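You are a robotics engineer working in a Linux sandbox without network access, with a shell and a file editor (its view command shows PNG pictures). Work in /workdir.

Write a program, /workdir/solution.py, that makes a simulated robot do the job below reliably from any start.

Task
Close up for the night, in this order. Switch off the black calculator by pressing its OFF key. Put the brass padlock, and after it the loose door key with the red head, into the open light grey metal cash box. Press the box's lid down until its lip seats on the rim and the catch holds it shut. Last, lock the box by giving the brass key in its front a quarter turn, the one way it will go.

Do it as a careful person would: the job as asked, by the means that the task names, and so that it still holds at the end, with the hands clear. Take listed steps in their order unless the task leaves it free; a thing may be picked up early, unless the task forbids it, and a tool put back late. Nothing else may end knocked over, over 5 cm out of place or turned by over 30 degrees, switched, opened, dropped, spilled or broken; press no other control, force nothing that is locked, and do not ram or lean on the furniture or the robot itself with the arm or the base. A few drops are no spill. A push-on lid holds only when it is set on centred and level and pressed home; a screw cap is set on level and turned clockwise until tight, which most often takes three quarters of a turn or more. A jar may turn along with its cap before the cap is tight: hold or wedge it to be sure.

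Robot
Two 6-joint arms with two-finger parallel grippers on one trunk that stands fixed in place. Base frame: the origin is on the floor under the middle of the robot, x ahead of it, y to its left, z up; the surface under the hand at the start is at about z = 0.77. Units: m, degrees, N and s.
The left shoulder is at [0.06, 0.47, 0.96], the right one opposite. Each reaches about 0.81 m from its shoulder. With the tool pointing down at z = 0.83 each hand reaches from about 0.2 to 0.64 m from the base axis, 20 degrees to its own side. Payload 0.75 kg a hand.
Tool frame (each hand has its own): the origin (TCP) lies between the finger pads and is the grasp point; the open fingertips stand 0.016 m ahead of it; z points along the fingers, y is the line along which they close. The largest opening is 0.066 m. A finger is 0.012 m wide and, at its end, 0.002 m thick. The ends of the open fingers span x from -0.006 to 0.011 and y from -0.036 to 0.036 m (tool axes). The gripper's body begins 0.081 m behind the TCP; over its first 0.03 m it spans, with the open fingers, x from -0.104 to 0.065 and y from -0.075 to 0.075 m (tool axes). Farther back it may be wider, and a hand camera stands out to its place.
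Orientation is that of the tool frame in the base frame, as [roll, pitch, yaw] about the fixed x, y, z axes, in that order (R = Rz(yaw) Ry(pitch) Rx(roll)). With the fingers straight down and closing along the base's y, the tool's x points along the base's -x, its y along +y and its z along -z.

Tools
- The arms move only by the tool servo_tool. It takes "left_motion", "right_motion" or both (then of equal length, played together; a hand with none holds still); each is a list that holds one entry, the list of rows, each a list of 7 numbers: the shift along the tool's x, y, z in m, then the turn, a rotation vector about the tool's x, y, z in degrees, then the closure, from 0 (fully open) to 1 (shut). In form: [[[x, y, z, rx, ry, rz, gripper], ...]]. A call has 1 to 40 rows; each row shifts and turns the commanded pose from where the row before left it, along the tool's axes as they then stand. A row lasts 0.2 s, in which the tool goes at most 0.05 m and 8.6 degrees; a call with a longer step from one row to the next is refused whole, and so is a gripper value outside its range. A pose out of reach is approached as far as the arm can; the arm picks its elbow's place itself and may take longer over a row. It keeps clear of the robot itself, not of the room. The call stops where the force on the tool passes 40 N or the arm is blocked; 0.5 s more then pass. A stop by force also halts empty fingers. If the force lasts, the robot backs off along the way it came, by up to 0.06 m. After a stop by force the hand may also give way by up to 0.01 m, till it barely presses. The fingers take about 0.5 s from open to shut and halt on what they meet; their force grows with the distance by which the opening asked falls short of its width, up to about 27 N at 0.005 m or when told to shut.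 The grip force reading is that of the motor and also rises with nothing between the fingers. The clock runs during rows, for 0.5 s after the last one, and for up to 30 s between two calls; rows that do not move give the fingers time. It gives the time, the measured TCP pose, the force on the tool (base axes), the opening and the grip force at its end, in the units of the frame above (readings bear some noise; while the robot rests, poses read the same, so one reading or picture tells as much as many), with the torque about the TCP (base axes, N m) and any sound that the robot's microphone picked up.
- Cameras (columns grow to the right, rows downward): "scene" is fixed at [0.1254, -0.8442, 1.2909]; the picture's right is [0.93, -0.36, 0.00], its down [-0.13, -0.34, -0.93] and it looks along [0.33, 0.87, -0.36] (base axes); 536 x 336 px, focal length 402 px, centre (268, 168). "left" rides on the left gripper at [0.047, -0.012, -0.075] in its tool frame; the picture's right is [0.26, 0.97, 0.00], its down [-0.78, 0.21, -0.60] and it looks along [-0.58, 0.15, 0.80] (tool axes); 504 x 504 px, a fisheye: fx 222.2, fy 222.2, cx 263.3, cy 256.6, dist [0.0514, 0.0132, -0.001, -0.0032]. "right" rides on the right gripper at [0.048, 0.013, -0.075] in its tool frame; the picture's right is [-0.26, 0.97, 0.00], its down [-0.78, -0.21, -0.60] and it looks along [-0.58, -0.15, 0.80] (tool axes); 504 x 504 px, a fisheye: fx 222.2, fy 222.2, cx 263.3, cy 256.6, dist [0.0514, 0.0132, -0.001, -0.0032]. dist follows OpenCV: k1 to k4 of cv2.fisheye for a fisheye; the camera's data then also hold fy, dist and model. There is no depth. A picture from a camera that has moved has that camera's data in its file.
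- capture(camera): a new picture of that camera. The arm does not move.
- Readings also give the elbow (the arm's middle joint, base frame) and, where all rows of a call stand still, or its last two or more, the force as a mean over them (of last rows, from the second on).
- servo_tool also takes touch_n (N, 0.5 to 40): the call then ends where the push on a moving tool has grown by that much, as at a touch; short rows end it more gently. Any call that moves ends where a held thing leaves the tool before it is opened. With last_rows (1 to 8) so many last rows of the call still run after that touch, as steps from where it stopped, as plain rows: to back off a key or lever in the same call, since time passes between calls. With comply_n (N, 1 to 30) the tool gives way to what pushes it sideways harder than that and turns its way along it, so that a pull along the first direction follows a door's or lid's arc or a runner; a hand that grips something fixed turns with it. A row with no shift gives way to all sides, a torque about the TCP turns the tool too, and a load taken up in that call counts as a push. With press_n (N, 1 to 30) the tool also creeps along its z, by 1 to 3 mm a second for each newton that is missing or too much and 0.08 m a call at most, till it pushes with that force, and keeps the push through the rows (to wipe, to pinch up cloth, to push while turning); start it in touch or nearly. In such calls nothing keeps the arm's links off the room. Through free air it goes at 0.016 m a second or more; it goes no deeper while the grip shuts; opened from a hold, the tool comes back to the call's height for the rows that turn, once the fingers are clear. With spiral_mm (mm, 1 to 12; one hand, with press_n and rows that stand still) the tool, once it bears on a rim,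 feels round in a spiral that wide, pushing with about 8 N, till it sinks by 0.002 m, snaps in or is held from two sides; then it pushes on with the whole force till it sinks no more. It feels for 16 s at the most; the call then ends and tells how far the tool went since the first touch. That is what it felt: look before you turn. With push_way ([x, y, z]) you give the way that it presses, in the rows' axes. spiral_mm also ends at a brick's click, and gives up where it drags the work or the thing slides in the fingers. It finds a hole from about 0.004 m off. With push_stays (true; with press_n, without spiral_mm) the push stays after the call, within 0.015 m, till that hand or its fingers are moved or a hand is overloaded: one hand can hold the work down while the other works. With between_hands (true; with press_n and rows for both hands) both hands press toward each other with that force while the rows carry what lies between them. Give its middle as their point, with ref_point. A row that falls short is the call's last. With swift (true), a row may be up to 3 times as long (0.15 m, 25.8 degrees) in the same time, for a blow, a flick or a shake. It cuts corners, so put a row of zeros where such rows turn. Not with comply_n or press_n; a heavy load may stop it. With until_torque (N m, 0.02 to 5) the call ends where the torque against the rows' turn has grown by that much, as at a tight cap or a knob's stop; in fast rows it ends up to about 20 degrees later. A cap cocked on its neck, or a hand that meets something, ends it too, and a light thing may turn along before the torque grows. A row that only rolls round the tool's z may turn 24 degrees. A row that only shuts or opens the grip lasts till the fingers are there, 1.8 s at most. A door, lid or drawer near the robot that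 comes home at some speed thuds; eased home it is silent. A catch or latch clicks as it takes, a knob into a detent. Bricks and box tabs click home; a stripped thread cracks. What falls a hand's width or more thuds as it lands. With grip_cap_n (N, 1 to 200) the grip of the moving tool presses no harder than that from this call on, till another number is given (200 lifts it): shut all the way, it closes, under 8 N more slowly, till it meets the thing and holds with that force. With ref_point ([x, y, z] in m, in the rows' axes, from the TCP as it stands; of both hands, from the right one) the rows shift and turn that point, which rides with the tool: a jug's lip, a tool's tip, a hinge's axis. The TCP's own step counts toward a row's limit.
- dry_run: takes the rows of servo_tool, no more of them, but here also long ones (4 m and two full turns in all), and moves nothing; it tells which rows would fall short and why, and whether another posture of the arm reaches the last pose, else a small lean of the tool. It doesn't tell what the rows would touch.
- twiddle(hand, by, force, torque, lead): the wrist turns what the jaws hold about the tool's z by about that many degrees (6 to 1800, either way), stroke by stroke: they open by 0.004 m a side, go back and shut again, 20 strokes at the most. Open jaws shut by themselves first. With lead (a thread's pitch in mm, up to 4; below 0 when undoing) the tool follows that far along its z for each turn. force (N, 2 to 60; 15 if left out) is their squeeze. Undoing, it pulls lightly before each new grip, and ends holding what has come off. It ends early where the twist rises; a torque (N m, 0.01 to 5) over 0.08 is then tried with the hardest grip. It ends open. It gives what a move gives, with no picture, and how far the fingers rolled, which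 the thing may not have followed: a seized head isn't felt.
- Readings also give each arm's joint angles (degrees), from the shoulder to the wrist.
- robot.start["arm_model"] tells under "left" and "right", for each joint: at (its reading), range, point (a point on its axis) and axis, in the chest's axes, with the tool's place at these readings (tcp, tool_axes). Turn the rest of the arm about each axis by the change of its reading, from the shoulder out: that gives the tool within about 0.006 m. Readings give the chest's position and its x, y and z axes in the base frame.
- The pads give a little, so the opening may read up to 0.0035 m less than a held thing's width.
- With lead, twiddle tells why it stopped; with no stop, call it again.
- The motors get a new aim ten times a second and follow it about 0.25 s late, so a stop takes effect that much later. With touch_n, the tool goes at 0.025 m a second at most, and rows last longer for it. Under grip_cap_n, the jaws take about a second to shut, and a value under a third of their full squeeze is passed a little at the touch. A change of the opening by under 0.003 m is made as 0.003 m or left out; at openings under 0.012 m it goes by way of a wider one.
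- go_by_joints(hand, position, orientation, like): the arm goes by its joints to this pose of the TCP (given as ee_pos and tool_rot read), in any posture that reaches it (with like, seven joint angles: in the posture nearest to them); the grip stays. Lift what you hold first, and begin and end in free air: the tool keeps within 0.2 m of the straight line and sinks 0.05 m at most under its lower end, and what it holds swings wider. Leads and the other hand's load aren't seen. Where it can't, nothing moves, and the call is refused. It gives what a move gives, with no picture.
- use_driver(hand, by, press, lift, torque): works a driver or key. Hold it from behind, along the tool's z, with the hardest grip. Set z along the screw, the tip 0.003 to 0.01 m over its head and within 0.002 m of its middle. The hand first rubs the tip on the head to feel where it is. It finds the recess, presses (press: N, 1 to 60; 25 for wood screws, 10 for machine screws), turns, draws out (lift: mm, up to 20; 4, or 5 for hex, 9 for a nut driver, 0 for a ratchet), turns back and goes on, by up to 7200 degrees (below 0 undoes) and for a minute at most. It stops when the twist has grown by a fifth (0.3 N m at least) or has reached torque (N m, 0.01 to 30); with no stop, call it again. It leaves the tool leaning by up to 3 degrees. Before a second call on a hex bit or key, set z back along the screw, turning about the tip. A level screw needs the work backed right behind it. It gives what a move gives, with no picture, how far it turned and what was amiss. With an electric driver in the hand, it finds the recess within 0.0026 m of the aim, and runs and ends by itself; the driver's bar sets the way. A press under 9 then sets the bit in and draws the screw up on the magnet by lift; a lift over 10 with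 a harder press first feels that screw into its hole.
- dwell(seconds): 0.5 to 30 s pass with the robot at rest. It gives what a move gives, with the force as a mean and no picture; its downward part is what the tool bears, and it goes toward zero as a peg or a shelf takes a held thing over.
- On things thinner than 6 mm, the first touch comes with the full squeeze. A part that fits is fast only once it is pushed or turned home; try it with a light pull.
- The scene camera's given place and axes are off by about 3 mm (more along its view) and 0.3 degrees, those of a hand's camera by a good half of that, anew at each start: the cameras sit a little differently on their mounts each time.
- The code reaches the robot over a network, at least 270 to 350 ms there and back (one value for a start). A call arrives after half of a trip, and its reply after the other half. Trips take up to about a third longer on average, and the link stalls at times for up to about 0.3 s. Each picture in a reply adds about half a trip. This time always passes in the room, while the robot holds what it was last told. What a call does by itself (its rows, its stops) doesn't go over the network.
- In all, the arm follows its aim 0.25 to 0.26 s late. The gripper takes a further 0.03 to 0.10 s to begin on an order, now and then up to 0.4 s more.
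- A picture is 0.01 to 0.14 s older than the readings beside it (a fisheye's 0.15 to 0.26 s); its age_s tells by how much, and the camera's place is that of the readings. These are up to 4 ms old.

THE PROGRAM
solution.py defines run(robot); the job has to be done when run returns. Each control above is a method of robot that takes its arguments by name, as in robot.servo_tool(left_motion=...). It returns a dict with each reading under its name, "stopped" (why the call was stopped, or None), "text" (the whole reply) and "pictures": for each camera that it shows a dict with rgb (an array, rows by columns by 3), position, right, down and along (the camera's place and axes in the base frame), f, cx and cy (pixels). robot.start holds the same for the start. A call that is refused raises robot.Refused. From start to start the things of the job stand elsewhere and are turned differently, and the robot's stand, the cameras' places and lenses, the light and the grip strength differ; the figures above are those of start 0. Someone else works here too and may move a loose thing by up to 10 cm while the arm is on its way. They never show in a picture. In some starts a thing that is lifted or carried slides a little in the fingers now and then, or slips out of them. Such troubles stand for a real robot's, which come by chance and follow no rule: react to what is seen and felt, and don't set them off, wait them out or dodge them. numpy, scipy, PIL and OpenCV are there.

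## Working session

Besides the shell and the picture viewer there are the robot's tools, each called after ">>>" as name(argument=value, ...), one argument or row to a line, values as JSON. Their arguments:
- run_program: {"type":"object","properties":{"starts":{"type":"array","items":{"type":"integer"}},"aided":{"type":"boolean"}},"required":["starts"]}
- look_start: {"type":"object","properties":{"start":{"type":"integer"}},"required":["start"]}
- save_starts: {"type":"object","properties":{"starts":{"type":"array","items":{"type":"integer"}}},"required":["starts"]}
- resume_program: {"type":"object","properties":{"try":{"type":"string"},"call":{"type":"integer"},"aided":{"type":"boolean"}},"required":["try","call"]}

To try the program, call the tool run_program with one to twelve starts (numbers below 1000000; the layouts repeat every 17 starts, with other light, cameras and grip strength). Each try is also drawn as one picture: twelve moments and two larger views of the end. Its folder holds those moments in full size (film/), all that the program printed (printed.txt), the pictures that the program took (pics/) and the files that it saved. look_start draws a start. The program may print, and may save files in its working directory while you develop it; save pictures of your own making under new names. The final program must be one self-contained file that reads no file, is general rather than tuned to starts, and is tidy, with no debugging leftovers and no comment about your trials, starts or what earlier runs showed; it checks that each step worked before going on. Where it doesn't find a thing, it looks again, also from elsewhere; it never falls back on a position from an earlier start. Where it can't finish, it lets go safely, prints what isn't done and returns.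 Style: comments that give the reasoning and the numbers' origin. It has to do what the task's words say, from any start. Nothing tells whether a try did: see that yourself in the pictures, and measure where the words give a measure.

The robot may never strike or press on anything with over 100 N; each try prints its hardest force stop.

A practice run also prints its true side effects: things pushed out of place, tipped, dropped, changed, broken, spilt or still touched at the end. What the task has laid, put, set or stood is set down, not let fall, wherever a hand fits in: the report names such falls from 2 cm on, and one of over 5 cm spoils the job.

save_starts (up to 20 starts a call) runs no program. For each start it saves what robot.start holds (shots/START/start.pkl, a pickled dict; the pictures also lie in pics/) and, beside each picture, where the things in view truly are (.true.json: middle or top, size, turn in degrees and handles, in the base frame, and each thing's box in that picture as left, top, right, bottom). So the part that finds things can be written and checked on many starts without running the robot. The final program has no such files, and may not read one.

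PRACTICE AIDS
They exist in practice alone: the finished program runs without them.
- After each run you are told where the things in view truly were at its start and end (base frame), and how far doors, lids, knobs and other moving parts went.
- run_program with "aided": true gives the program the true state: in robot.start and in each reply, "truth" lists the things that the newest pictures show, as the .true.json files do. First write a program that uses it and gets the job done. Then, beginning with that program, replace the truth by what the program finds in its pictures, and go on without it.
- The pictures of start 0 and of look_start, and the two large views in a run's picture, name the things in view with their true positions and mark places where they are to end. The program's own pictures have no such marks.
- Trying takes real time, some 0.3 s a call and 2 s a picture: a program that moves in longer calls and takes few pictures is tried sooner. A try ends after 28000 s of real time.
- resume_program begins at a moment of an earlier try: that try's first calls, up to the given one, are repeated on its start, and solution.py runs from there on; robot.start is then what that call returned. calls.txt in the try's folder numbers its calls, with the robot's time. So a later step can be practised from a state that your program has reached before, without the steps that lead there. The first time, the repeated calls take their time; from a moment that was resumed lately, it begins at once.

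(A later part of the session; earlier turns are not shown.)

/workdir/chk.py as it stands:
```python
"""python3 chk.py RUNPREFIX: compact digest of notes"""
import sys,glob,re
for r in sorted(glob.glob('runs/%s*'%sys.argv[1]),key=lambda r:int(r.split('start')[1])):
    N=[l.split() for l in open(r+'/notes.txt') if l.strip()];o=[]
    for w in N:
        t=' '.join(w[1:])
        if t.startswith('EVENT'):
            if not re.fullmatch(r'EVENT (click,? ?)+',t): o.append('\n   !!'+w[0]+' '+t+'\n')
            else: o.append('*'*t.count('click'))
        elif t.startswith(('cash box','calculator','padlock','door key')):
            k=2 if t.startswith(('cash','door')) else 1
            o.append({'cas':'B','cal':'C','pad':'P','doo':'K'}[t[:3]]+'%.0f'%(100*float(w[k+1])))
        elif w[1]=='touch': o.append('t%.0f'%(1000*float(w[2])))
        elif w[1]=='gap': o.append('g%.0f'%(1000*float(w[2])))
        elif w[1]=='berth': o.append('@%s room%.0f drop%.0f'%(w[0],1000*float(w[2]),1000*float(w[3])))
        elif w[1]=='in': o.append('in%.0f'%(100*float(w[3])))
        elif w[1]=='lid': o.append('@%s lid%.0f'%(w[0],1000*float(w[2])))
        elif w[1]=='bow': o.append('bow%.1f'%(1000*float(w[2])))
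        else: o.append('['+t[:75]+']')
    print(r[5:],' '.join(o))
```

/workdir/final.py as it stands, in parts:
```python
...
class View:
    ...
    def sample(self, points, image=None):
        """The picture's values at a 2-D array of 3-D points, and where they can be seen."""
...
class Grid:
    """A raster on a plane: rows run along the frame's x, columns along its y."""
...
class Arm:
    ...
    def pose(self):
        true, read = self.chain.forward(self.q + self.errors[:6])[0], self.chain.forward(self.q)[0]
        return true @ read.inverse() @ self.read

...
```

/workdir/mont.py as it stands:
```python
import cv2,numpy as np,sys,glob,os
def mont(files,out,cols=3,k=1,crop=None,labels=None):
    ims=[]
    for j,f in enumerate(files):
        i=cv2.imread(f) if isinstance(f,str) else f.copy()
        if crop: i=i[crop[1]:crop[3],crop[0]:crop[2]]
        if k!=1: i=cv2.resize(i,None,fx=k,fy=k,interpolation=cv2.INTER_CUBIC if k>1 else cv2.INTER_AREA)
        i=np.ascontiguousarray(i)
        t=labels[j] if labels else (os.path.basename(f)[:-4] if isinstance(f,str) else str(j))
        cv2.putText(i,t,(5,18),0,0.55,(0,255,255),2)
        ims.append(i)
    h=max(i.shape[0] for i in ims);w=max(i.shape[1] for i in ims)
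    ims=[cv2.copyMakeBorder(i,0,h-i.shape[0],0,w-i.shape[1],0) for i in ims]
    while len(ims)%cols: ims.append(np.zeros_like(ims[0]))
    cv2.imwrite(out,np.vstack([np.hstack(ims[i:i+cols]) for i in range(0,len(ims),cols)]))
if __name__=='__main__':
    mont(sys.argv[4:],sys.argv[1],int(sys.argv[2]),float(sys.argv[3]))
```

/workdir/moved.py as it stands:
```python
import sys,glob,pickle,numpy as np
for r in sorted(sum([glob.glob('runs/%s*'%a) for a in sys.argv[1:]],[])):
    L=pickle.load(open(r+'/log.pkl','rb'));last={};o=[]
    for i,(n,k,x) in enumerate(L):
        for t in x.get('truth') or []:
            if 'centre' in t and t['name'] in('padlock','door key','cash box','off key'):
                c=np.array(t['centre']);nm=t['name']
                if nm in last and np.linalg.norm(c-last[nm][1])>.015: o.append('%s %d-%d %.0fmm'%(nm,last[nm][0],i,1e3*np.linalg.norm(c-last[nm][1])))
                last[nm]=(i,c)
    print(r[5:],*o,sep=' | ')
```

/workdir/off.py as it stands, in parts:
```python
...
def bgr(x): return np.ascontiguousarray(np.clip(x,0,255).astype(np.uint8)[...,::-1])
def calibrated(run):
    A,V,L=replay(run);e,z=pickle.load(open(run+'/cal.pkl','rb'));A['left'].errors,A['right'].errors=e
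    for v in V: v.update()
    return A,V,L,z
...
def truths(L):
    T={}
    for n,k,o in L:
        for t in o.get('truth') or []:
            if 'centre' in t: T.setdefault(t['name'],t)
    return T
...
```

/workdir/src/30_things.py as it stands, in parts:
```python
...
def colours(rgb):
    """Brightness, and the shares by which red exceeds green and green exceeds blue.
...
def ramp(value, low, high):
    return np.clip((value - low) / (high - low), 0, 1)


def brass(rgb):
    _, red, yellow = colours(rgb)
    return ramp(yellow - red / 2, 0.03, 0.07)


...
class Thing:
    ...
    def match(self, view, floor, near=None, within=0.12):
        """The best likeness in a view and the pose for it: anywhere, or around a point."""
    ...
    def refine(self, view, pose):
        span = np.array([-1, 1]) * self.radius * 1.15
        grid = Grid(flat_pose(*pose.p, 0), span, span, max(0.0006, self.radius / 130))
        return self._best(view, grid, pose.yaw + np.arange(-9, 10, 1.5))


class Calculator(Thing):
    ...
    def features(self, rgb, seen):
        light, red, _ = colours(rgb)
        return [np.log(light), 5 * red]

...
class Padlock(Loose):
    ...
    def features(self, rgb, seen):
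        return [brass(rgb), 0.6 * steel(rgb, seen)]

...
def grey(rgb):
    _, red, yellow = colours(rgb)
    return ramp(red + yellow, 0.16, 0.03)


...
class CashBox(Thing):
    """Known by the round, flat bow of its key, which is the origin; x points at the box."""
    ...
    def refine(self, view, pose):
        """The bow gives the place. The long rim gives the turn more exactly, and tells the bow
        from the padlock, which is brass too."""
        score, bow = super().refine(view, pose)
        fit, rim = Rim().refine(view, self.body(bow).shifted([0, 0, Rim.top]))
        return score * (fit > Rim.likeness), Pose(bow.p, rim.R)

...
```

>>> run_program(
  starts=[200,201,202,203,204,205,206,207,208,209,210,211],
  aided=true,
)

```text
start 200: the program ran to its end; ended at 345 s after 176 calls; force stops 0; side effects: none; picture: runs/022_start200/film.png
truly, at the start (base frame, m): off key middle [0.665, -0.233, 0.787], slid to -0.0 (shut 0.0, open 0.002); padlock middle [0.302, -0.11, 0.779], turned 89.0 degrees; cash box top [0.5, 0.02, 0.775], turned -90.0 degrees; door key middle [0.446, -0.184, 0.772], turned -14.0 degrees; cash box lid middle [0.63, 0.021, 0.905], turned to 105.0 degrees (shut 0.0, open 105.0); cash box key middle [0.393, 0.02, 0.804], turned to 90.0 degrees (shut 0.0, open 90.0); lace mat middle [0.37, -0.24, 0.771], turned -89.0 degrees; cash box middle [0.5, 0.02, 0.798], turned -90.0 degrees
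truly, at the end (base frame, m): off key middle [0.665, -0.233, 0.787], slid to -0.0 (shut 0.0, open 0.002); cash box lid middle [0.504, 0.015, 0.848], turned to -0.0 degrees (shut 0.0, open 105.0); cash box key middle [0.399, 0.025, 0.804], turned to -0.0 degrees (shut 0.0, open 90.0); lace mat middle [0.373, -0.233, 0.771], turned -89.0 degrees; fibre tag middle [0.61, 0.34, 0.771], turned -74.0 degrees; tape roll middle [0.58, 0.53, 0.794], turned -90.0 degrees; fibre tag middle [0.61, 0.26, 0.771], turned -82.0 degrees; fibre tag middle [0.61, 0.18, 0.771], turned -90.0 degrees
truly, parts that move: off key slides from 0 (shut) to 2 (open) mm: -0 at the start, -0 to 2 on the way, -0 at the end; cash box lid turns from 0 (shut) to 105 (open) degrees: 105 at the start, -0 to 105 on the way, -0 at the end; cash box key turns from 0 (shut) to 90 (open) degrees: 90 at the start, -0 to 90 on the way, -0 at the end; clear key slides from 0 (shut) to 2 (open) mm: -0 at the start, -0 to -0 on the way, -0 at the end; minus key slides from 0 (shut) to 2 (open) mm: -0 at the start, -0 to -0 on the way, -0 at the end; equals key slides from 0 (shut) to 2 (open) mm: -0 at the start, -0 to -0 on the way, -0 at the end; divide key slides from 0 (shut) to 2 (open) mm: -0 at the start, -0 to -0 on the way, -0 at the end; plus key slides from 0 (shut) to 2 (open) mm: -0 at the start, -0 to -0 on the way, -0 at the end
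The calculator is off; the padlock and the door key are locked in the cash box.

start 201: the program ran to its end; ended at 359 s after 177 calls; force stops 0; side effects: none; picture: runs/022_start201/film.png
truly, at the start (base frame, m): off key middle [0.665, -0.183, 0.787], slid to -0.0 (shut 0.0, open 0.002); padlock middle [0.277, -0.08, 0.779], turned -59.0 degrees; cash box top [0.5, 0.07, 0.775], turned -90.0 degrees; door key middle [0.461, -0.135, 0.772], turned -84.0 degrees; cash box lid middle [0.63, 0.071, 0.905], turned to 105.0 degrees (shut 0.0, open 105.0); cash box key middle [0.393, 0.07, 0.804], turned to 90.0 degrees (shut 0.0, open 90.0); cash box middle [0.5, 0.07, 0.798], turned -90.0 degrees
truly, at the end (base frame, m): off key middle [0.664, -0.184, 0.787], slid to -0.0 (shut 0.0, open 0.002); cash box lid middle [0.5, 0.073, 0.848], turned to -0.0 degrees (shut 0.0, open 105.0); cash box key middle [0.395, 0.077, 0.804], turned to 0.0 degrees (shut 0.0, open 90.0); lace mat middle [0.383, -0.188, 0.771], turned -88.0 degrees; fibre tag middle [0.61, 0.39, 0.771], turned -74.0 degrees; fibre tag middle [0.61, 0.31, 0.771], turned -82.0 degrees; fibre tag middle [0.61, 0.23, 0.771], turned -90.0 degrees; tape roll middle [0.58, 0.58, 0.794], turned -90.0 degrees; cash box middle [0.503, 0.072, 0.798], turned -92.0 degrees
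truly, parts that move: off key slides from 0 (shut) to 2 (open) mm: -0 at the start, -0 to 1.7 on the way, -0 at the end; cash box lid turns from 0 (shut) to 105 (open) degrees: 105 at the start, -0 to 105 on the way, -0 at the end; cash box key turns from 0 (shut) to 90 (open) degrees: 90 at the start, -0 to 90 on the way, 0 at the end; minus key slides from 0 (shut) to 2 (open) mm: -0 at the start, -0 to -0 on the way, -0 at the end; clear key slides from 0 (shut) to 2 (open) mm: -0 at the start, -0 to -0 on the way, -0 at the end; plus key slides from 0 (shut) to 2 (open) mm: -0 at the start, -0 to -0 on the way, -0 at the end; divide key slides from 0 (shut) to 2 (open) mm: -0 at the start, -0 to -0 on the way, -0 at the end; times key slides from 0 (shut) to 2 (open) mm: -0 at the start, -0 to -0 on the way, -0 at the end
The calculator is off; the padlock and the door key are locked in the cash box.

start 202: the program ran to its end; ended at 358 s after 174 calls; force stops 0; side effects: none; picture: runs/022_start202/film.png
truly, at the start (base frame, m): padlock middle [0.476, -0.233, 0.779], turned -71.0 degrees; cash box top [0.55, 0.07, 0.775], turned -90.0 degrees; door key middle [0.495, -0.154, 0.772], turned 33.0 degrees; cash box lid middle [0.68, 0.071, 0.905], turned to 105.0 degrees (shut 0.0, open 105.0); cash box key middle [0.443, 0.07, 0.804], turned to 90.0 degrees (shut 0.0, open 90.0); cash box middle [0.55, 0.07, 0.798], turned -90.0 degrees
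truly, at the end (base frame, m): off key middle [0.715, -0.183, 0.787], slid to -0.0 (shut 0.0, open 0.002); cash box lid middle [0.552, 0.069, 0.848], turned to -0.0 degrees (shut 0.0, open 105.0); cash box key middle [0.447, 0.07, 0.804], turned to -0.0 degrees (shut 0.0, open 90.0); lace mat middle [0.422, -0.196, 0.771], turned -89.0 degrees; fibre tag middle [0.66, 0.39, 0.771], turned -74.0 degrees; fibre tag middle [0.66, 0.31, 0.771], turned -82.0 degrees
truly, parts that move: cash box lid turns from 0 (shut) to 105 (open) degrees: 105 at the start, -0 to 105 on the way, -0 at the end; cash box key turns from 0 (shut) to 90 (open) degrees: 90 at the start, -0 to 90 on the way, -0 at the end; off key slides from 0 (shut) to 2 (open) mm: -0 at the start, -0 to 2 on the way, -0 at the end; clear key slides from 0 (shut) to 2 (open) mm: -0 at the start, -0 to -0 on the way, -0 at the end; divide key slides from 0 (shut) to 2 (open) mm: -0 at the start, -0 to -0 on the way, -0 at the end; minus key slides from 0 (shut) to 2 (open) mm: -0 at the start, -0 to -0 on the way, -0 at the end; plus key slides from 0 (shut) to 2 (open) mm: -0 at the start, -0 to -0 on the way, -0 at the end; equals key slides from 0 (shut) to 2 (open) mm: -0 at the start, -0 to -0 on the way, -0 at the end
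The calculator is off; the padlock and the door key are locked in the cash box.

start 203: the program ran to its end; ended at 356 s after 170 calls; force stops 0; side effects: none; picture: runs/022_start203/film.png
truly, at the start (base frame, m): off key middle [0.665, -0.233, 0.787], slid to -0.0 (shut 0.0, open 0.002); padlock middle [0.317, -0.238, 0.779], turned -149.0 degrees; cash box top [0.5, 0.02, 0.775], turned -90.0 degrees; door key middle [0.452, -0.211, 0.772], turned -71.0 degrees; cash box lid middle [0.63, 0.021, 0.905], turned to 105.0 degrees (shut 0.0, open 105.0); cash box key middle [0.393, 0.02, 0.804], turned to 90.0 degrees (shut 0.0, open 90.0); cash box middle [0.5, 0.02, 0.798], turned -90.0 degrees; lace mat middle [0.37, -0.24, 0.771], turned -89.0 degrees
truly, at the end (base frame, m): off key middle [0.664, -0.233, 0.787], slid to -0.0 (shut 0.0, open 0.002); cash box lid middle [0.501, 0.021, 0.848], turned to -0.0 degrees (shut 0.0, open 105.0); cash box key middle [0.396, 0.026, 0.804], turned to 0.0 degrees (shut 0.0, open 90.0); lace mat middle [0.377, -0.238, 0.771], turned -88.0 degrees; fibre tag middle [0.61, 0.34, 0.771], turned -74.0 degrees; tape roll middle [0.58, 0.53, 0.794], turned -90.0 degrees; fibre tag middle [0.61, 0.26, 0.771], turned -82.0 degrees; fibre tag middle [0.61, 0.18, 0.771], turned -90.0 degrees
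truly, parts that move: off key slides from 0 (shut) to 2 (open) mm: -0 at the start, -0 to 1.9 on the way, -0 at the end; cash box lid turns from 0 (shut) to 105 (open) degrees: 105 at the start, -0 to 105 on the way, -0 at the end; cash box key turns from 0 (shut) to 90 (open) degrees: 90 at the start, -0 to 90 on the way, 0 at the end; clear key slides from 0 (shut) to 2 (open) mm: -0 at the start, -0 to -0 on the way, -0 at the end; minus key slides from 0 (shut) to 2 (open) mm: -0 at the start, -0 to -0 on the way, -0 at the end; equals key slides from 0 (shut) to 2 (open) mm: -0 at the start, -0 to -0 on the way, -0 at the end; divide key slides from 0 (shut) to 2 (open) mm: -0 at the start, -0 to -0 on the way, -0 at the end; plus key slides from 0 (shut) to 2 (open) mm: -0 at the start, -0 to -0 on the way, -0 at the end
The calculator is off; the padlock and the door key are locked in the cash box.

start 204: the program ran to its end; ended at 352 s after 173 calls; force stops 0; side effects: none; picture: runs/022_start204/film.png
truly, at the start (base frame, m): padlock middle [0.421, -0.281, 0.779], turned -155.0 degrees; cash box top [0.5, 0.07, 0.775], turned -90.0 degrees; door key middle [0.476, -0.142, 0.772], turned 3.0 degrees; cash box lid middle [0.63, 0.071, 0.905], turned to 105.0 degrees (shut 0.0, open 105.0); cash box key middle [0.393, 0.07, 0.804], turned to 90.0 degrees (shut 0.0, open 90.0); cash box middle [0.5, 0.07, 0.798], turned -90.0 degrees
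truly, at the end (base frame, m): off key middle [0.664, -0.183, 0.787], slid to -0.0 (shut 0.0, open 0.002); cash box lid middle [0.501, 0.066, 0.848], turned to -0.0 degrees (shut 0.0, open 105.0); cash box key middle [0.396, 0.07, 0.804], turned to -0.0 degrees (shut 0.0, open 90.0); lace mat middle [0.37, -0.191, 0.771], turned -89.0 degrees; fibre tag middle [0.61, 0.39, 0.771], turned -74.0 degrees; fibre tag middle [0.61, 0.31, 0.771], turned -82.0 degrees; fibre tag middle [0.61, 0.23, 0.771], turned -90.0 degrees; tape roll middle [0.58, 0.58, 0.794], turned -90.0 degrees; cash box middle [0.504, 0.065, 0.798], turned -92.0 degrees
truly, parts that move: cash box lid turns from 0 (shut) to 105 (open) degrees: 105 at the start, -0 to 105 on the way, -0 at the end; cash box key turns from 0 (shut) to 90 (open) degrees: 90 at the start, -0 to 90 on the way, -0 at the end; off key slides from 0 (shut) to 2 (open) mm: -0 at the start, -0 to 1.3 on the way, -0 at the end; clear key slides from 0 (shut) to 2 (open) mm: -0 at the start, -0 to -0 on the way, -0 at the end; equals key slides from 0 (shut) to 2 (open) mm: -0 at the start, -0 to -0 on the way, -0 at the end; minus key slides from 0 (shut) to 2 (open) mm: -0 at the start, -0 to -0 on the way, -0 at the end; plus key slides from 0 (shut) to 2 (open) mm: -0 at the start, -0 to -0 on the way, -0 at the end; divide key slides from 0 (shut) to 2 (open) mm: -0 at the start, -0 to -0 on the way, -0 at the end
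The calculator is off; the padlock and the door key are locked in the cash box.

start 205: the program ran to its end; ended at 360 s after 177 calls; force stops 0; side effects: none; picture: runs/022_start205/film.png
truly, at the start (base frame, m): off key middle [0.665, -0.133, 0.787], slid to -0.0 (shut 0.0, open 0.002); padlock middle [0.351, -0.185, 0.779], turned 21.0 degrees; cash box top [0.5, 0.12, 0.775], turned -90.0 degrees; door key middle [0.452, -0.098, 0.772], turned -95.0 degrees; cash box lid middle [0.63, 0.121, 0.905], turned to 105.0 degrees (shut 0.0, open 105.0); cash box key middle [0.393, 0.12, 0.804], turned to 90.0 degrees (shut 0.0, open 90.0); cash box middle [0.5, 0.12, 0.798], turned -90.0 degrees
truly, at the end (base frame, m): off key middle [0.665, -0.133, 0.787], slid to -0.0 (shut 0.0, open 0.002); cash box lid middle [0.503, 0.118, 0.848], turned to -0.0 degrees (shut 0.0, open 105.0); cash box key middle [0.398, 0.125, 0.804], turned to -0.0 degrees (shut 0.0, open 90.0); lace mat middle [0.376, -0.14, 0.771], turned -88.0 degrees; fibre tag middle [0.61, 0.36, 0.771], turned -82.0 degrees; cash box middle [0.505, 0.117, 0.798], turned -94.0 degrees; fibre tag middle [0.61, 0.28, 0.771], turned -90.0 degrees; fibre tag middle [0.61, 0.44, 0.771], turned -74.0 degrees
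truly, parts that move: off key slides from 0 (shut) to 2 (open) mm: -0 at the start, -0 to 1.5 on the way, -0 at the end; cash box lid turns from 0 (shut) to 105 (open) degrees: 105 at the start, -0 to 105 on the way, -0 at the end; cash box key turns from 0 (shut) to 90 (open) degrees: 90 at the start, -0 to 90 on the way, -0 at the end; clear key slides from 0 (shut) to 2 (open) mm: -0 at the start, -0 to -0 on the way, -0 at the end; minus key slides from 0 (shut) to 2 (open) mm: -0 at the start, -0 to -0 on the way, -0 at the end; equals key slides from 0 (shut) to 2 (open) mm: -0 at the start, -0 to -0 on the way, -0 at the end; plus key slides from 0 (shut) to 2 (open) mm: -0 at the start, -0 to -0 on the way, -0 at the end; divide key slides from 0 (shut) to 2 (open) mm: -0 at the start, -0 to -0 on the way, -0 at the end
The calculator is off; the padlock and the door key are locked in the cash box.

start 206: the program ran to its end; ended at 351 s after 173 calls; force stops 0; side effects: none; picture: runs/022_start206/film.png
truly, at the start (base frame, m): off key middle [0.665, -0.183, 0.787], slid to -0.0 (shut 0.0, open 0.002); padlock middle [0.346, -0.103, 0.779], turned 119.0 degrees; cash box top [0.5, 0.07, 0.775], turned -90.0 degrees; door key middle [0.481, -0.135, 0.772], turned -155.0 degrees; cash box lid middle [0.63, 0.071, 0.905], turned to 105.0 degrees (shut 0.0, open 105.0); cash box key middle [0.393, 0.07, 0.804], turned to 90.0 degrees (shut 0.0, open 90.0); lace mat middle [0.37, -0.19, 0.771], turned -88.0 degrees; cash box middle [0.5, 0.07, 0.798], turned -90.0 degrees; fibre tag middle [0.61, 0.23, 0.771], turned -90.0 degrees
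truly, at the end (base frame, m): off key middle [0.664, -0.183, 0.787], slid to -0.0 (shut 0.0, open 0.002); cash box lid middle [0.502, 0.07, 0.848], turned to -0.0 degrees (shut 0.0, open 105.0); cash box key middle [0.397, 0.073, 0.804], turned to 0.0 degrees (shut 0.0, open 90.0); lace mat middle [0.369, -0.185, 0.771], turned -88.0 degrees; fibre tag middle [0.61, 0.39, 0.771], turned -74.0 degrees; fibre tag middle [0.61, 0.31, 0.771], turned -82.0 degrees; fibre tag middle [0.61, 0.23, 0.771], turned -90.0 degrees; tape roll middle [0.58, 0.58, 0.794], turned -90.0 degrees; cash box middle [0.504, 0.069, 0.798], turned -92.0 degrees
truly, parts that move: off key slides from 0 (shut) to 2 (open) mm: -0 at the start, -0 to 2 on the way, -0 at the end; cash box lid turns from 0 (shut) to 105 (open) degrees: 105 at the start, -0 to 105 on the way, -0 at the end; cash box key turns from 0 (shut) to 90 (open) degrees: 90 at the start, -0 to 90 on the way, 0 at the end; clear key slides from 0 (shut) to 2 (open) mm: -0 at the start, -0 to -0 on the way, -0 at the end; equals key slides from 0 (shut) to 2 (open) mm: -0 at the start, -0 to -0 on the way, -0 at the end; minus key slides from 0 (shut) to 2 (open) mm: -0 at the start, -0 to -0 on the way, -0 at the end; point key slides from 0 (shut) to 2 (open) mm: -0 at the start, -0 to -0 on the way, -0 at the end; divide key slides from 0 (shut) to 2 (open) mm: -0 at the start, -0 to -0 on the way, -0 at the end
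The calculator is off; the padlock and the door key are locked in the cash box.

start 207: the program ran to its end; ended at 424 s after 217 calls; force stops 0; side effects: none; picture: runs/022_start207/film.png
truly, at the start (base frame, m): padlock middle [0.385, -0.181, 0.779], turned -113.0 degrees; cash box top [0.5, 0.12, 0.775], turned -90.0 degrees; door key middle [0.418, -0.106, 0.772], turned -122.0 degrees; cash box lid middle [0.63, 0.121, 0.905], turned to 105.0 degrees (shut 0.0, open 105.0); cash box key middle [0.393, 0.12, 0.804], turned to 90.0 degrees (shut 0.0, open 90.0); cash box middle [0.5, 0.12, 0.798], turned -90.0 degrees; fibre tag middle [0.61, 0.28, 0.771], turned -90.0 degrees; lace mat middle [0.37, -0.14, 0.771], turned -88.0 degrees
truly, at the end (base frame, m): off key middle [0.665, -0.133, 0.787], slid to -0.0 (shut 0.0, open 0.002); cash box lid middle [0.501, 0.117, 0.848], turned to -0.0 degrees (shut 0.0, open 105.0); cash box key middle [0.396, 0.123, 0.804], turned to 0.0 degrees (shut 0.0, open 90.0); lace mat middle [0.383, -0.142, 0.771], turned -88.0 degrees; fibre tag middle [0.61, 0.36, 0.771], turned -82.0 degrees; cash box middle [0.503, 0.116, 0.798], turned -94.0 degrees; fibre tag middle [0.61, 0.28, 0.771], turned -90.0 degrees; fibre tag middle [0.61, 0.44, 0.771], turned -74.0 degrees
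truly, parts that move: cash box lid turns from 0 (shut) to 105 (open) degrees: 105 at the start, -0 to 105 on the way, -0 at the end; cash box key turns from 0 (shut) to 90 (open) degrees: 90 at the start, -0 to 90 on the way, 0 at the end; off key slides from 0 (shut) to 2 (open) mm: -0 at the start, -0 to 1.6 on the way, -0 at the end; clear key slides from 0 (shut) to 2 (open) mm: -0 at the start, -0 to -0 on the way, -0 at the end; equals key slides from 0 (shut) to 2 (open) mm: -0 at the start, -0 to -0 on the way, -0 at the end; minus key slides from 0 (shut) to 2 (open) mm: -0 at the start, -0 to -0 on the way, -0 at the end; plus key slides from 0 (shut) to 2 (open) mm: -0 at the start, -0 to -0 on the way, -0 at the end; point key slides from 0 (shut) to 2 (open) mm: -0 at the start, -0 to -0 on the way, -0 at the end
The calculator is off; the padlock and the door key are locked in the cash box.

start 208: the program ran to its end; ended at 386 s after 196 calls; force stops 0; side effects: none; picture: runs/022_start208/film.png
truly, at the start (base frame, m): off key middle [0.665, -0.233, 0.787], slid to -0.0 (shut 0.0, open 0.002); padlock middle [0.34, -0.1, 0.779], turned -150.0 degrees; cash box top [0.5, 0.02, 0.775], turned -90.0 degrees; door key middle [0.465, -0.18, 0.772], turned 5.0 degrees; cash box lid middle [0.63, 0.021, 0.905], turned to 105.0 degrees (shut 0.0, open 105.0); cash box key middle [0.393, 0.02, 0.804], turned to 90.0 degrees (shut 0.0, open 90.0); cash box middle [0.5, 0.02, 0.798], turned -90.0 degrees
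truly, at the end (base frame, m): off key middle [0.665, -0.233, 0.787], slid to -0.0 (shut 0.0, open 0.002); cash box lid middle [0.501, 0.013, 0.848], turned to -0.0 degrees (shut 0.0, open 105.0); cash box key middle [0.397, 0.023, 0.804], turned to 0.0 degrees (shut 0.0, open 90.0); lace mat middle [0.372, -0.232, 0.771], turned -88.0 degrees; tape roll middle [0.58, 0.53, 0.794], turned -90.0 degrees; fibre tag middle [0.61, 0.34, 0.771], turned -74.0 degrees; fibre tag middle [0.61, 0.26, 0.771], turned -82.0 degrees; fibre tag middle [0.61, 0.18, 0.771], turned -90.0 degrees; divide key middle [0.662, -0.212, 0.787], slid to -0.0 (shut 0.0, open 0.002)
truly, parts that move: off key slides from 0 (shut) to 2 (open) mm: -0 at the start, -0 to 2 on the way, -0 at the end; cash box lid turns from 0 (shut) to 105 (open) degrees: 105 at the start, -0 to 105 on the way, -0 at the end; cash box key turns from 0 (shut) to 90 (open) degrees: 90 at the start, -0 to 90 on the way, 0 at the end; clear key slides from 0 (shut) to 2 (open) mm: -0 at the start, -0 to -0 on the way, -0 at the end; minus key slides from 0 (shut) to 2 (open) mm: -0 at the start, -0 to -0 on the way, -0 at the end; equals key slides from 0 (shut) to 2 (open) mm: -0 at the start, -0 to -0 on the way, -0 at the end; divide key slides from 0 (shut) to 2 (open) mm: -0 at the start, -0 to -0 on the way, -0 at the end; plus key slides from 0 (shut) to 2 (open) mm: -0 at the start, -0 to -0 on the way, -0 at the end
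The calculator is off; the padlock and the door key are locked in the cash box.

start 209: the program ran to its end; ended at 397 s after 206 calls; force stops 0; side effects: none; picture: runs/022_start209/film.png
truly, at the start (base frame, m): off key middle [0.665, -0.183, 0.787], slid to -0.0 (shut 0.0, open 0.002); padlock middle [0.413, -0.146, 0.779], turned -46.0 degrees; cash box top [0.5, 0.07, 0.775], turned -90.0 degrees; door key middle [0.49, -0.15, 0.772], turned -90.0 degrees; cash box lid middle [0.63, 0.071, 0.905], turned to 105.0 degrees (shut 0.0, open 105.0); cash box key middle [0.393, 0.07, 0.804], turned to 90.0 degrees (shut 0.0, open 90.0); cash box middle [0.5, 0.07, 0.798], turned -90.0 degrees
truly, at the end (base frame, m): off key middle [0.665, -0.183, 0.787], slid to -0.0 (shut 0.0, open 0.002); cash box lid middle [0.502, 0.071, 0.848], turned to -0.0 degrees (shut 0.0, open 105.0); cash box key middle [0.397, 0.074, 0.804], turned to -0.0 degrees (shut 0.0, open 90.0); lace mat middle [0.379, -0.19, 0.771], turned -88.0 degrees; fibre tag middle [0.61, 0.39, 0.771], turned -74.0 degrees; fibre tag middle [0.61, 0.31, 0.771], turned -82.0 degrees; fibre tag middle [0.61, 0.23, 0.771], turned -90.0 degrees; tape roll middle [0.58, 0.58, 0.794], turned -90.0 degrees; cash box middle [0.504, 0.071, 0.798], turned -92.0 degrees
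truly, parts that move: off key slides from 0 (shut) to 2 (open) mm: -0 at the start, -0 to 1.6 on the way, -0 at the end; cash box lid turns from 0 (shut) to 105 (open) degrees: 105 at the start, -0 to 105 on the way, -0 at the end; cash box key turns from 0 (shut) to 90 (open) degrees: 90 at the start, -0 to 90 on the way, -0 at the end; divide key slides from 0 (shut) to 2 (open) mm: -0 at the start, -0 to -0 on the way, -0 at the end; clear key slides from 0 (shut) to 2 (open) mm: -0 at the start, -0 to -0 on the way, -0 at the end; equals key slides from 0 (shut) to 2 (open) mm: -0 at the start, -0 to -0 on the way, -0 at the end; minus key slides from 0 (shut) to 2 (open) mm: -0 at the start, -0 to -0 on the way, -0 at the end; plus key slides from 0 (shut) to 2 (open) mm: -0 at the start, -0 to -0 on the way, -0 at the end
The calculator is off; the padlock and the door key are locked in the cash box.

start 210: the program ran to its end; ended at 389 s after 201 calls; force stops 0; side effects: none; picture: runs/022_start210/film.png
truly, at the start (base frame, m): padlock middle [0.435, -0.331, 0.779], turned -137.0 degrees; cash box top [0.5, -0.03, 0.775], turned -90.0 degrees; door key middle [0.479, -0.244, 0.772], turned -27.0 degrees; cash box lid middle [0.63, -0.029, 0.905], turned to 105.0 degrees (shut 0.0, open 105.0); cash box key middle [0.393, -0.03, 0.804], turned to 90.0 degrees (shut 0.0, open 90.0); cash box middle [0.5, -0.03, 0.798], turned -90.0 degrees; lace mat middle [0.37, -0.29, 0.771], turned -89.0 degrees
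truly, at the end (base frame, m): off key middle [0.663, -0.283, 0.787], slid to -0.0 (shut 0.0, open 0.002); cash box lid middle [0.497, -0.032, 0.848], turned to -0.0 degrees (shut 0.0, open 105.0); cash box key middle [0.392, -0.026, 0.804], turned to 0.0 degrees (shut 0.0, open 90.0); lace mat middle [0.366, -0.295, 0.771], turned -89.0 degrees; tape roll middle [0.58, 0.48, 0.794], turned -90.0 degrees; fibre tag middle [0.61, 0.29, 0.771], turned -74.0 degrees; fibre tag middle [0.61, 0.21, 0.771], turned -82.0 degrees; divide key middle [0.66, -0.262, 0.787], slid to -0.0 (shut 0.0, open 0.002); tape roll middle [0.59, 0.6, 0.794], turned -90.0 degrees; minus key middle [0.657, -0.242, 0.787], slid to -0.0 (shut 0.0, open 0.002); clear key middle [0.654, -0.221, 0.787], slid to -0.0 (shut 0.0, open 0.002); lace mat middle [0.665, -0.265, 0.771], turned -89.0 degrees
truly, parts that move: cash box lid turns from 0 (shut) to 105 (open) degrees: 105 at the start, -0 to 105 on the way, -0 at the end; cash box key turns from 0 (shut) to 90 (open) degrees: 90 at the start, -0 to 90 on the way, 0 at the end; off key slides from 0 (shut) to 2 (open) mm: -0 at the start, -0 to 1.3 on the way, -0 at the end; clear key slides from 0 (shut) to 2 (open) mm: -0 at the start, -0 to -0 on the way, -0 at the end; equals key slides from 0 (shut) to 2 (open) mm: -0 at the start, -0 to -0 on the way, -0 at the end; point key slides from 0 (shut) to 2 (open) mm: -0 at the start, -0 to -0 on the way, -0 at the end; minus key slides from 0 (shut) to 2 (open) mm: -0 at the start, -0 to -0 on the way, -0 at the end; divide key slides from 0 (shut) to 2 (open) mm: -0 at the start, -0 to -0 on the way, -0 at the end
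The calculator is off; the padlock and the door key are locked in the cash box.

start 211: the program ran to its end; ended at 350 s after 168 calls; force stops 0; side effects: none; picture: runs/022_start211/film.png
truly, at the start (base frame, m): padlock middle [0.309, -0.185, 0.779], turned -125.0 degrees; cash box top [0.5, 0.07, 0.775], turned -90.0 degrees; door key middle [0.464, -0.151, 0.772], turned -116.0 degrees; cash box lid middle [0.63, 0.071, 0.905], turned to 105.0 degrees (shut 0.0, open 105.0); cash box key middle [0.393, 0.07, 0.804], turned to 90.0 degrees (shut 0.0, open 90.0); lace mat middle [0.37, -0.19, 0.771], turned -88.0 degrees; cash box middle [0.5, 0.07, 0.798], turned -90.0 degrees
truly, at the end (base frame, m): off key middle [0.665, -0.183, 0.787], slid to -0.0 (shut 0.0, open 0.002); cash box lid middle [0.502, 0.07, 0.848], turned to -0.0 degrees (shut 0.0, open 105.0); cash box key middle [0.397, 0.072, 0.804], turned to -0.0 degrees (shut 0.0, open 90.0); lace mat middle [0.377, -0.193, 0.771], turned -88.0 degrees; fibre tag middle [0.61, 0.31, 0.771], turned -82.0 degrees; tape roll middle [0.58, 0.58, 0.794], turned -90.0 degrees; fibre tag middle [0.61, 0.23, 0.771], turned -90.0 degrees; cash box middle [0.505, 0.07, 0.798], turned -91.0 degrees
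truly, parts that move: cash box lid turns from 0 (shut) to 105 (open) degrees: 105 at the start, -0 to 105 on the way, -0 at the end; cash box key turns from 0 (shut) to 90 (open) degrees: 90 at the start, -0 to 90 on the way, -0 at the end; off key slides from 0 (shut) to 2 (open) mm: -0 at the start, -0 to 1.3 on the way, -0 at the end; clear key slides from 0 (shut) to 2 (open) mm: -0 at the start, -0 to -0 on the way, -0 at the end; equals key slides from 0 (shut) to 2 (open) mm: -0 at the start, -0 to -0 on the way, -0 at the end; minus key slides from 0 (shut) to 2 (open) mm: -0 at the start, -0 to -0 on the way, -0 at the end; plus key slides from 0 (shut) to 2 (open) mm: -0 at the start, -0 to -0 on the way, -0 at the end; divide key slides from 0 (shut) to 2 (open) mm: -0 at the start, -0 to -0 on the way, -0 at the end
The calculator is off; the padlock and the door key are locked in the cash box.
```

```bash
cd /workdir && python3 chk.py 022; python3 moved.py 022
```

```text
022_start200 B93 C80 C82 C80 * * C82 B91 P93 P91 P91 t1 g39 @70 room17 drop0 g39 t2 in86 B92 K94 K97 K97 t-2 g22 @107 room18 drop8 g22 t-6 in89 B92 * B93 @157 lid-6 B94 bow23.0 bow2.7
022_start201 B90 C79 C80 C78 * * C81 B90 P91 P93 P90 t4 g40 @69 room17 drop7 g40 t0 in88 B90 K95 K97 K94 t2 g22 @108 room15 drop10 g22 t-1 in88 B91 * B92 @156 lid-2 B93 bow21.5 bow21.5 bow3.3
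022_start202 B92 C78 C79 C77 * * C80 B74 B85 P93 P94 P88 t3 g40 @71 room9 drop7 g40 t0 in90 B85 K93 K96 K96 t2 g22 @106 room14 drop15 g22 t-1 in90 B93 * B93 @153 lid-1 B94 bow21.0 bow19.6 bow2.8
022_start203 B93 C80 C82 C80 * C82 B92 P92 P92 P92 t1 g39 @68 room17 drop0 g39 t0 in90 B91 K92 K97 K96 t-1 g22 @104 room18 drop8 g22 t-8 in87 B93 * B94 @153 lid-5 B95 bow22.8 bow2.9
022_start204 B93 C79 C79 C77 * * C80 B92 P93 P95 P92 t2 g39 @66 room16 drop10 g39 t3 in88 B93 K96 K97 K96 t2 g22 @100 room16 drop11 g22 t-5 in92 B93 * B93 @150 lid-3 B94 bow21.5 bow20.0 bow2.9
022_start205 B93 C74 C77 C73 * * C77 B85 P93 P93 P91 t3 g40 @69 room6 drop7 g39 t-1 in90 B92 K95 K96 K95 t-3 g22 @106 room10 drop14 g22 t-8 in81 B94 * B94 @159 lid-6 B94 bow22.2 bow3.0
022_start206 B91 C79 C77 C76 * C79 B93 P90 P92 P92 t-0 g39 @70 room15 drop5 g39 t-2 in90 B93 K96 K96 K96 t-1 g22 @107 room14 drop9 g22 t-6 in91 B92 * B92 @155 lid-4 B93 bow21.4 bow3.1
022_start207 B91 C83 C79 C76 * C80 B91 P92 P94 P89 t2 g39 @70 room10 drop7 g39 t1 in87 B92 K93 K96 K97 t1 g22 @105 room14 drop12 g0 
   !!106 EVENT None stopped in row 6 (right hand): the held thing left the tool; the commanded pose is now the measured one
 in52 in87 B92 K93 [drag [ 0.4386 -0.0217 0.7776] [ 0.3227 0.382 -0.866 ]] B92 K96 K96 t1 g22 @151 room14 drop13 g22 t-3 in88 B93 * B93 @200 lid-3 B94 bow22.6 bow2.9
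022_start208 B92 C80 C81 C79 * C82 B92 P94 P93 P91 t4 g39 @69 room15 drop2 g39 t1 in90 B92 K93 K96 K96 t-0 g22 @104 room18 drop8 g0 
   !!105 EVENT None stopped in row 5 (right hand): the held thing left the tool; the commanded pose is now the measured one
 in38 in96 B92 K96 K98 t-0 g22 @133 room14 drop5 g22 t-4 in90 B92 * B93 @179 lid-3 B94 bow21.3 bow2.7
022_start209 B93 C79 C81 C79 * C81 B91 P92 P93 P91 t4 g39 @70 room16 drop5 g0 
   !!71 EVENT None stopped in row 6 (right hand): the held thing left the tool; the commanded pose is now the measured one
 in67 in92 B91 P93 P89 t3 g39 @100 room16 drop4 g39 t6 in89 B91 K95 K97 K96 t1 g22 @137 room13 drop12 g22 t-4 in89 B93 * B94 @188 lid-3 B94 bow21.3 bow3.5
022_start210 B94 C82 C78 C77 * * C81 B91 P93 P94 P93 t2 g40 @71 room16 drop1 g0 
   !!72 EVENT None stopped in row 1 (right hand): the held thing left the tool; the commanded pose is now the measured one
 B92 P94 P93 t2 g39 @95 room16 drop1 g39 t0 in91 B91 K97 K98 K96 t-1 g22 @130 room15 drop4 g22 t-2 in91 B93 * B94 @177 lid-4 B95 bow22.0 bow21.1 bow3.4
022_start211 B92 C80 C79 C78 * C79 B92 P91 P93 P89 t3 g39 @67 room15 drop5 g39 t1 in89 B92 K95 K97 K97 t0 g22 @101 room15 drop12 g22 t-5 in91 B93 * B93 @151 lid-2 B94 bow21.4 bow3.0
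022_start200 | padlock 70-71 218mm | padlock 71-72 58mm | door key 107-108 230mm | door key 109-110 55mm
022_start201 | padlock 69-70 257mm | padlock 71-72 59mm | door key 108-109 196mm | door key 110-111 54mm | door key 119-120 15mm
022_start202 | padlock 71-72 263mm | padlock 72-73 63mm | door key 105-106 15mm | door key 106-107 228mm | door key 107-108 61mm
022_start203 | padlock 68-69 278mm | padlock 69-70 56mm | door key 104-105 257mm | door key 106-107 54mm | door key 117-118 15mm
022_start204 | padlock 66-67 295mm | padlock 67-68 58mm | door key 99-100 17mm | door key 100-101 217mm | door key 101-102 61mm
022_start205 | padlock 69-70 297mm | padlock 71-72 54mm | door key 106-107 204mm | door key 109-110 52mm
022_start206 | padlock 70-71 190mm | padlock 71-72 55mm | door key 106-107 15mm | door key 107-108 203mm | door key 108-109 57mm
022_start207 | padlock 70-71 279mm | padlock 72-73 54mm | door key 105-106 79mm | door key 128-129 49mm | door key 151-152 182mm | door key 153-154 55mm | door key 162-163 15mm
022_start208 | padlock 69-70 177mm | padlock 70-71 58mm | door key 103-104 15mm | door key 104-105 88mm | door key 133-134 189mm | door key 134-135 56mm
022_start209 | padlock 100-101 208mm | padlock 101-102 57mm | door key 137-138 226mm | door key 139-140 53mm | door key 152-153 18mm
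022_start210 | padlock 95-96 294mm | padlock 96-97 56mm | door key 130-131 239mm | door key 132-133 53mm
022_start211 | padlock 67-68 291mm | padlock 68-69 61mm | padlock 76-77 17mm | door key 101-102 237mm | door key 102-103 15mm | door key 104-105 53mm
```

```bash
cd /workdir && grep "cash box" runs/022_start202/notes.txt runs/022_start205/notes.txt | head -12; cat > t_box.py <<'EOF'
from off import *
cb=CashBox();ims=[]
for a in sys.argv[1:]:
    run,calls=a.split(':');calls=[int(c) for c in calls.split(',')]
    A,V,L,z=calibrated('runs/'+run);b=np.array(truths(L)['cash box key']['centre'])
    for v in V:
        if v.call in calls:
            s,p=cb.match(v,z,b)
            g=Grid(p,(-.05,.05),(-.075,.075),.0005)
            rgb,seen=v.sample(g.points)
            f=cb.features(rgb,seen);rgb[~seen]*=.5
            print(v.call,s,p.p,v.pose.p)
            ims+= [cv2.resize(bgr(v.rgb),(201,201)),bgr(rgb),bgr(np.dstack([f[0]/.3*255]*3)),bgr(np.dstack([f[1]*255]*3))]
cv2.imwrite('v/box.png',np.vstack([np.hstack(ims[i:i+4]) for i in range(0,len(ims),4)]))
EOF
```

```text
runs/022_start202/notes.txt:29 cash box 0.9226 [0.4377 0.0715 0.8029] -3.0
runs/022_start202/notes.txt:48 cash box 0.7356 [0.441  0.0695 0.8029] -3.0
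runs/022_start202/notes.txt:51 cash box 0.8532 [0.4417 0.0702 0.8029] -3.0
runs/022_start202/notes.txt:88 cash box 0.8472 [0.4417 0.0702 0.8029] -3.0
runs/022_start202/notes.txt:124 cash box 0.9266 [0.4417 0.0708 0.8029] -1.5
runs/022_start202/notes.txt:136 cash box 0.9319 [0.4424 0.0735 0.8029] -4.5
runs/022_start202/notes.txt:156 cash box 0.9421 [0.445  0.0702 0.8029] -4.5
runs/022_start205/notes.txt:29 cash box 0.9252 [0.389  0.1285 0.808 ] 0.0
runs/022_start205/notes.txt:50 cash box 0.8498 [0.3877 0.1272 0.808 ] 0.0
runs/022_start205/notes.txt:88 cash box 0.9181 [0.3884 0.1278 0.808 ] 0.0
runs/022_start205/notes.txt:129 cash box 0.9378 [0.393  0.1258 0.808 ] -1.5
runs/022_start205/notes.txt:140 cash box 0.9359 [0.3944 0.1359 0.808 ] -7.0
```

```bash
cd /workdir && python3 t_box.py 022_start202:48,51,88 022_start205:50,88
```

```text
48 0.7356216 [0.441  0.0693 0.8029] [ 0.3927 -0.0236  1.0303]
51 0.85331076 [0.4417 0.0707 0.8029] [ 0.3956 -0.0258  1.0301]
88 0.84688455 [0.4417 0.0707 0.8029] [ 0.3999 -0.0289  1.0301]
50 0.8499534 [0.3877 0.1273 0.808 ] [0.3523 0.0165 1.0305]
88 0.91781 [0.3883 0.1273 0.808 ] [0.3532 0.0165 1.026 ]
```

View /workdir/v/box.png

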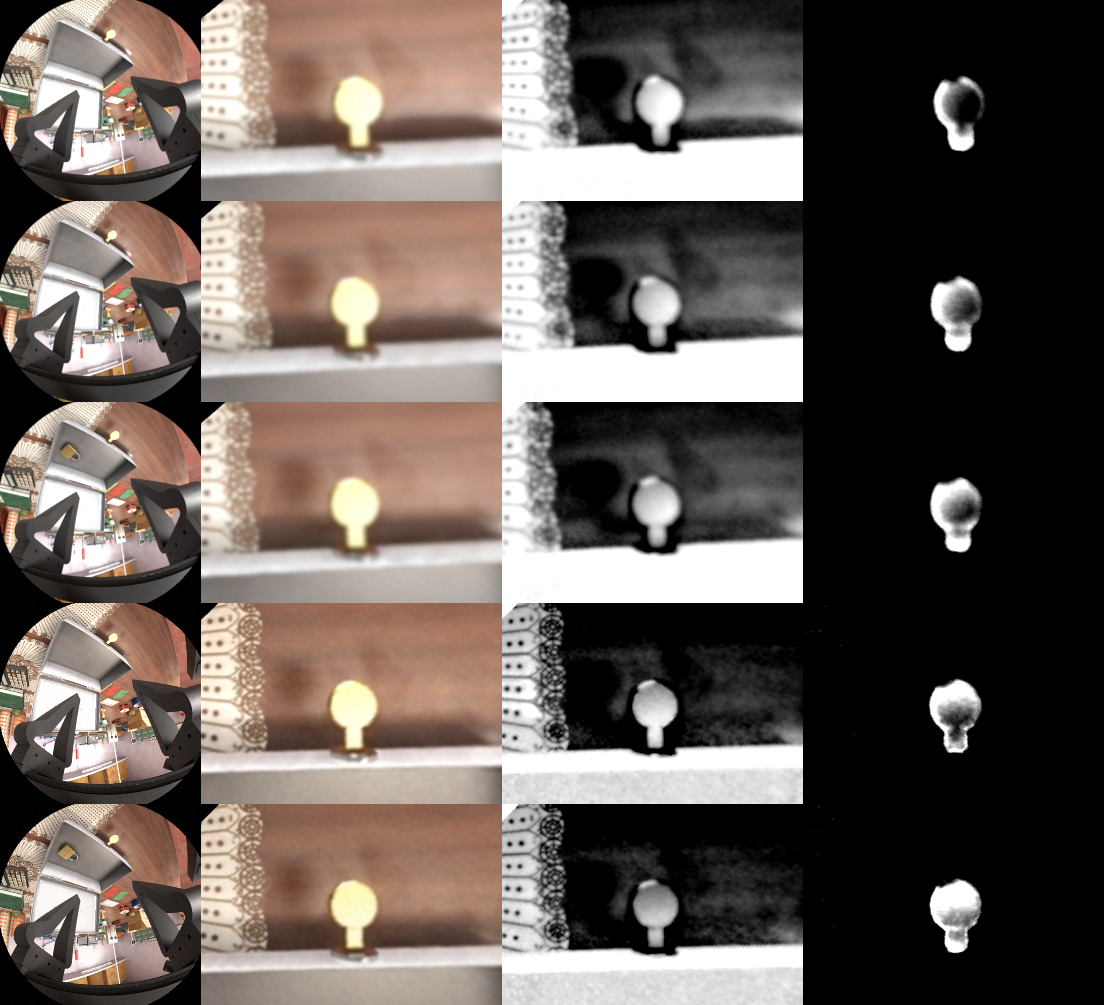

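```bash
cd /workdir && cat > t_gl.py <<'EOF'
from off import *
cv2.setNumThreads(1)
cb=CashBox()
class B2(CashBox):
    def features(self, rgb, seen):
        _, red, yellow = colours(rgb)
        burnt = ramp(rgb[..., 1], 235, 250) * ramp(yellow - red, 0.005, 0.02)
        gold=np.maximum(brass(rgb), burnt)
        return [0.3 * grey(rgb)*(1-gold), gold]
b2=B2()
for run in sys.argv[1:]:
    A,V,L,z=calibrated(run)
    T=truths(L);b=np.array(T['cash box key']['centre'])
    calls=set(int(l.split()[0]) for l in open(run+'/notes.txt') if ' cash box ' in l)
    tr=[]
    for v in V[2:]:
        if (v.call>29 and v.call in calls):
            s,p=cb.match(v,z,b,.01);s2,p2=b2.refine(v,p)
            c=v.sample(Grid(p,(-.005,.005),(-.005,.005),.001).points)[0].reshape(-1,3);c=c[c[:,2].argmax()].astype(int)
            tr.append('%s%.2f/%.2f%s'%(v.arm.side[0],s,s2,c if c[2]>150 else ''))
    print(run[5:],' '.join(tr),flush=True)
EOF
export OMP_NUM_THREADS=1 OPENBLAS_NUM_THREADS=1
(python3 t_gl.py runs/014_* runs/015_* runs/022_start20[0-4] > v/a.txt &  python3 t_gl.py runs/016_* runs/022_start20[5-9] runs/022_start21* > v/b.txt; wait); cat v/a.txt v/b.txt
```

```text
014_start35 r0.87/0.94[255 255 220] r0.92/0.95[255 255 212] r0.92/0.94[255 255 208] l0.92/0.92 l0.92/0.93 l0.93/0.93
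014_start36 r0.92/0.92 r0.92/0.92 l0.93/0.93 l0.93/0.93 l0.94/0.94
014_start37 r0.93/0.94[255 255 203] r0.93/0.94[251 247 182] l0.93/0.93 l0.93/0.93 l0.94/0.94
014_start40 r0.91/0.91 r0.91/0.90 l0.92/0.92 l0.92/0.92 l0.94/0.94
015_start38 r0.92/0.92 r0.92/0.92 l0.92/0.92 l0.93/0.93 l0.94/0.94
015_start39 r0.91/0.92[254 255 193] r0.91/0.91[255 255 166] l0.93/0.93 l0.94/0.94 l0.95/0.95
015_start41 r0.91/0.92[254 250 153] r0.92/0.92 l0.93/0.93 l0.93/0.93 l0.94/0.94
015_start42 r0.91/0.91 r0.91/0.91
015_start43 r0.92/0.92 r0.92/0.92 r0.92/0.92 l0.93/0.93 l0.94/0.94 l0.95/0.95
015_start49 r0.90/0.94[255 255 220] r0.93/0.94[255 255 207] l0.92/0.92 l0.93/0.93 l0.94/0.94
022_start200 r0.91/0.91 r0.92/0.91 l0.92/0.92 l0.93/0.93 l0.94/0.94
022_start201 r0.90/0.90 r0.90/0.90 l0.91/0.91 l0.92/0.92 l0.93/0.93
022_start202 r0.74/0.96[255 255 235] r0.85/0.96[254 254 226] r0.60/0.60 l0.93/0.93 l0.93/0.93 l0.94/0.94
022_start203 r0.92/0.92 r0.91/0.91 l0.93/0.93 l0.94/0.94 l0.95/0.95
022_start204 r0.92/0.92[252 244 159] r0.93/0.93[255 249 159] l0.93/0.93 l0.93/0.93 l0.94/0.94
016_start44 r0.94/0.94 r0.93/0.93[255 255 173] l0.92/0.92 l0.93/0.92 l0.94/0.94
016_start45 r0.92/0.92 r0.92/0.92 r0.92/0.92 r0.92/0.92 l0.91/0.91 l0.92/0.92 l0.93/0.93
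016_start46 r0.92/0.92[255 254 165] r0.92/0.92[255 255 177] r0.92/0.92[254 255 185] l0.93/0.93 l0.93/0.93 l0.94/0.94
016_start47 r0.92/0.92 r0.92/0.92 r0.92/0.92 l0.90/0.91 l0.92/0.92 l0.93/0.93
016_start48 r0.93/0.93 r0.93/0.93[255 251 158] l0.93/0.93 l0.94/0.94 l0.95/0.95
016_start50 r0.92/0.93 r0.93/0.93 l0.92/0.92 l0.94/0.94 l0.94/0.95
016_start51 r0.90/0.90 r0.90/0.90 l0.93/0.93 l0.93/0.93 l0.94/0.94
016_start66 r0.94/0.94[228 228 168] r0.93/0.94[255 255 196] l0.93/0.93 l0.95/0.95 l0.95/0.95
022_start205 r0.85/0.96[255 255 225] r0.92/0.95[254 253 212] l0.94/0.94 l0.94/0.94 l0.94/0.94
022_start206 r0.93/0.93 r0.93/0.93 l0.92/0.92 l0.92/0.92 l0.93/0.93
022_start207 r0.91/0.92[255 255 195] r0.92/0.93[255 255 200] r0.92/0.92[255 254 195] r0.92/0.93[250 245 186] l0.93/0.93 l0.93/0.93 l0.94/0.94
022_start208 r0.92/0.92 r0.92/0.92 r0.92/0.92 l0.92/0.92 l0.93/0.93 l0.94/0.94
022_start209 r0.91/0.91 r0.91/0.91 r0.91/0.91 l0.94/0.94 l0.94/0.94 l0.94/0.94
022_start210 r0.91/0.91 r0.92/0.92 r0.91/0.91 l0.93/0.93 l0.94/0.94 l0.95/0.95
022_start211 r0.92/0.92 r0.92/0.92 l0.93/0.93 l0.93/0.93 l0.95/0.95
```

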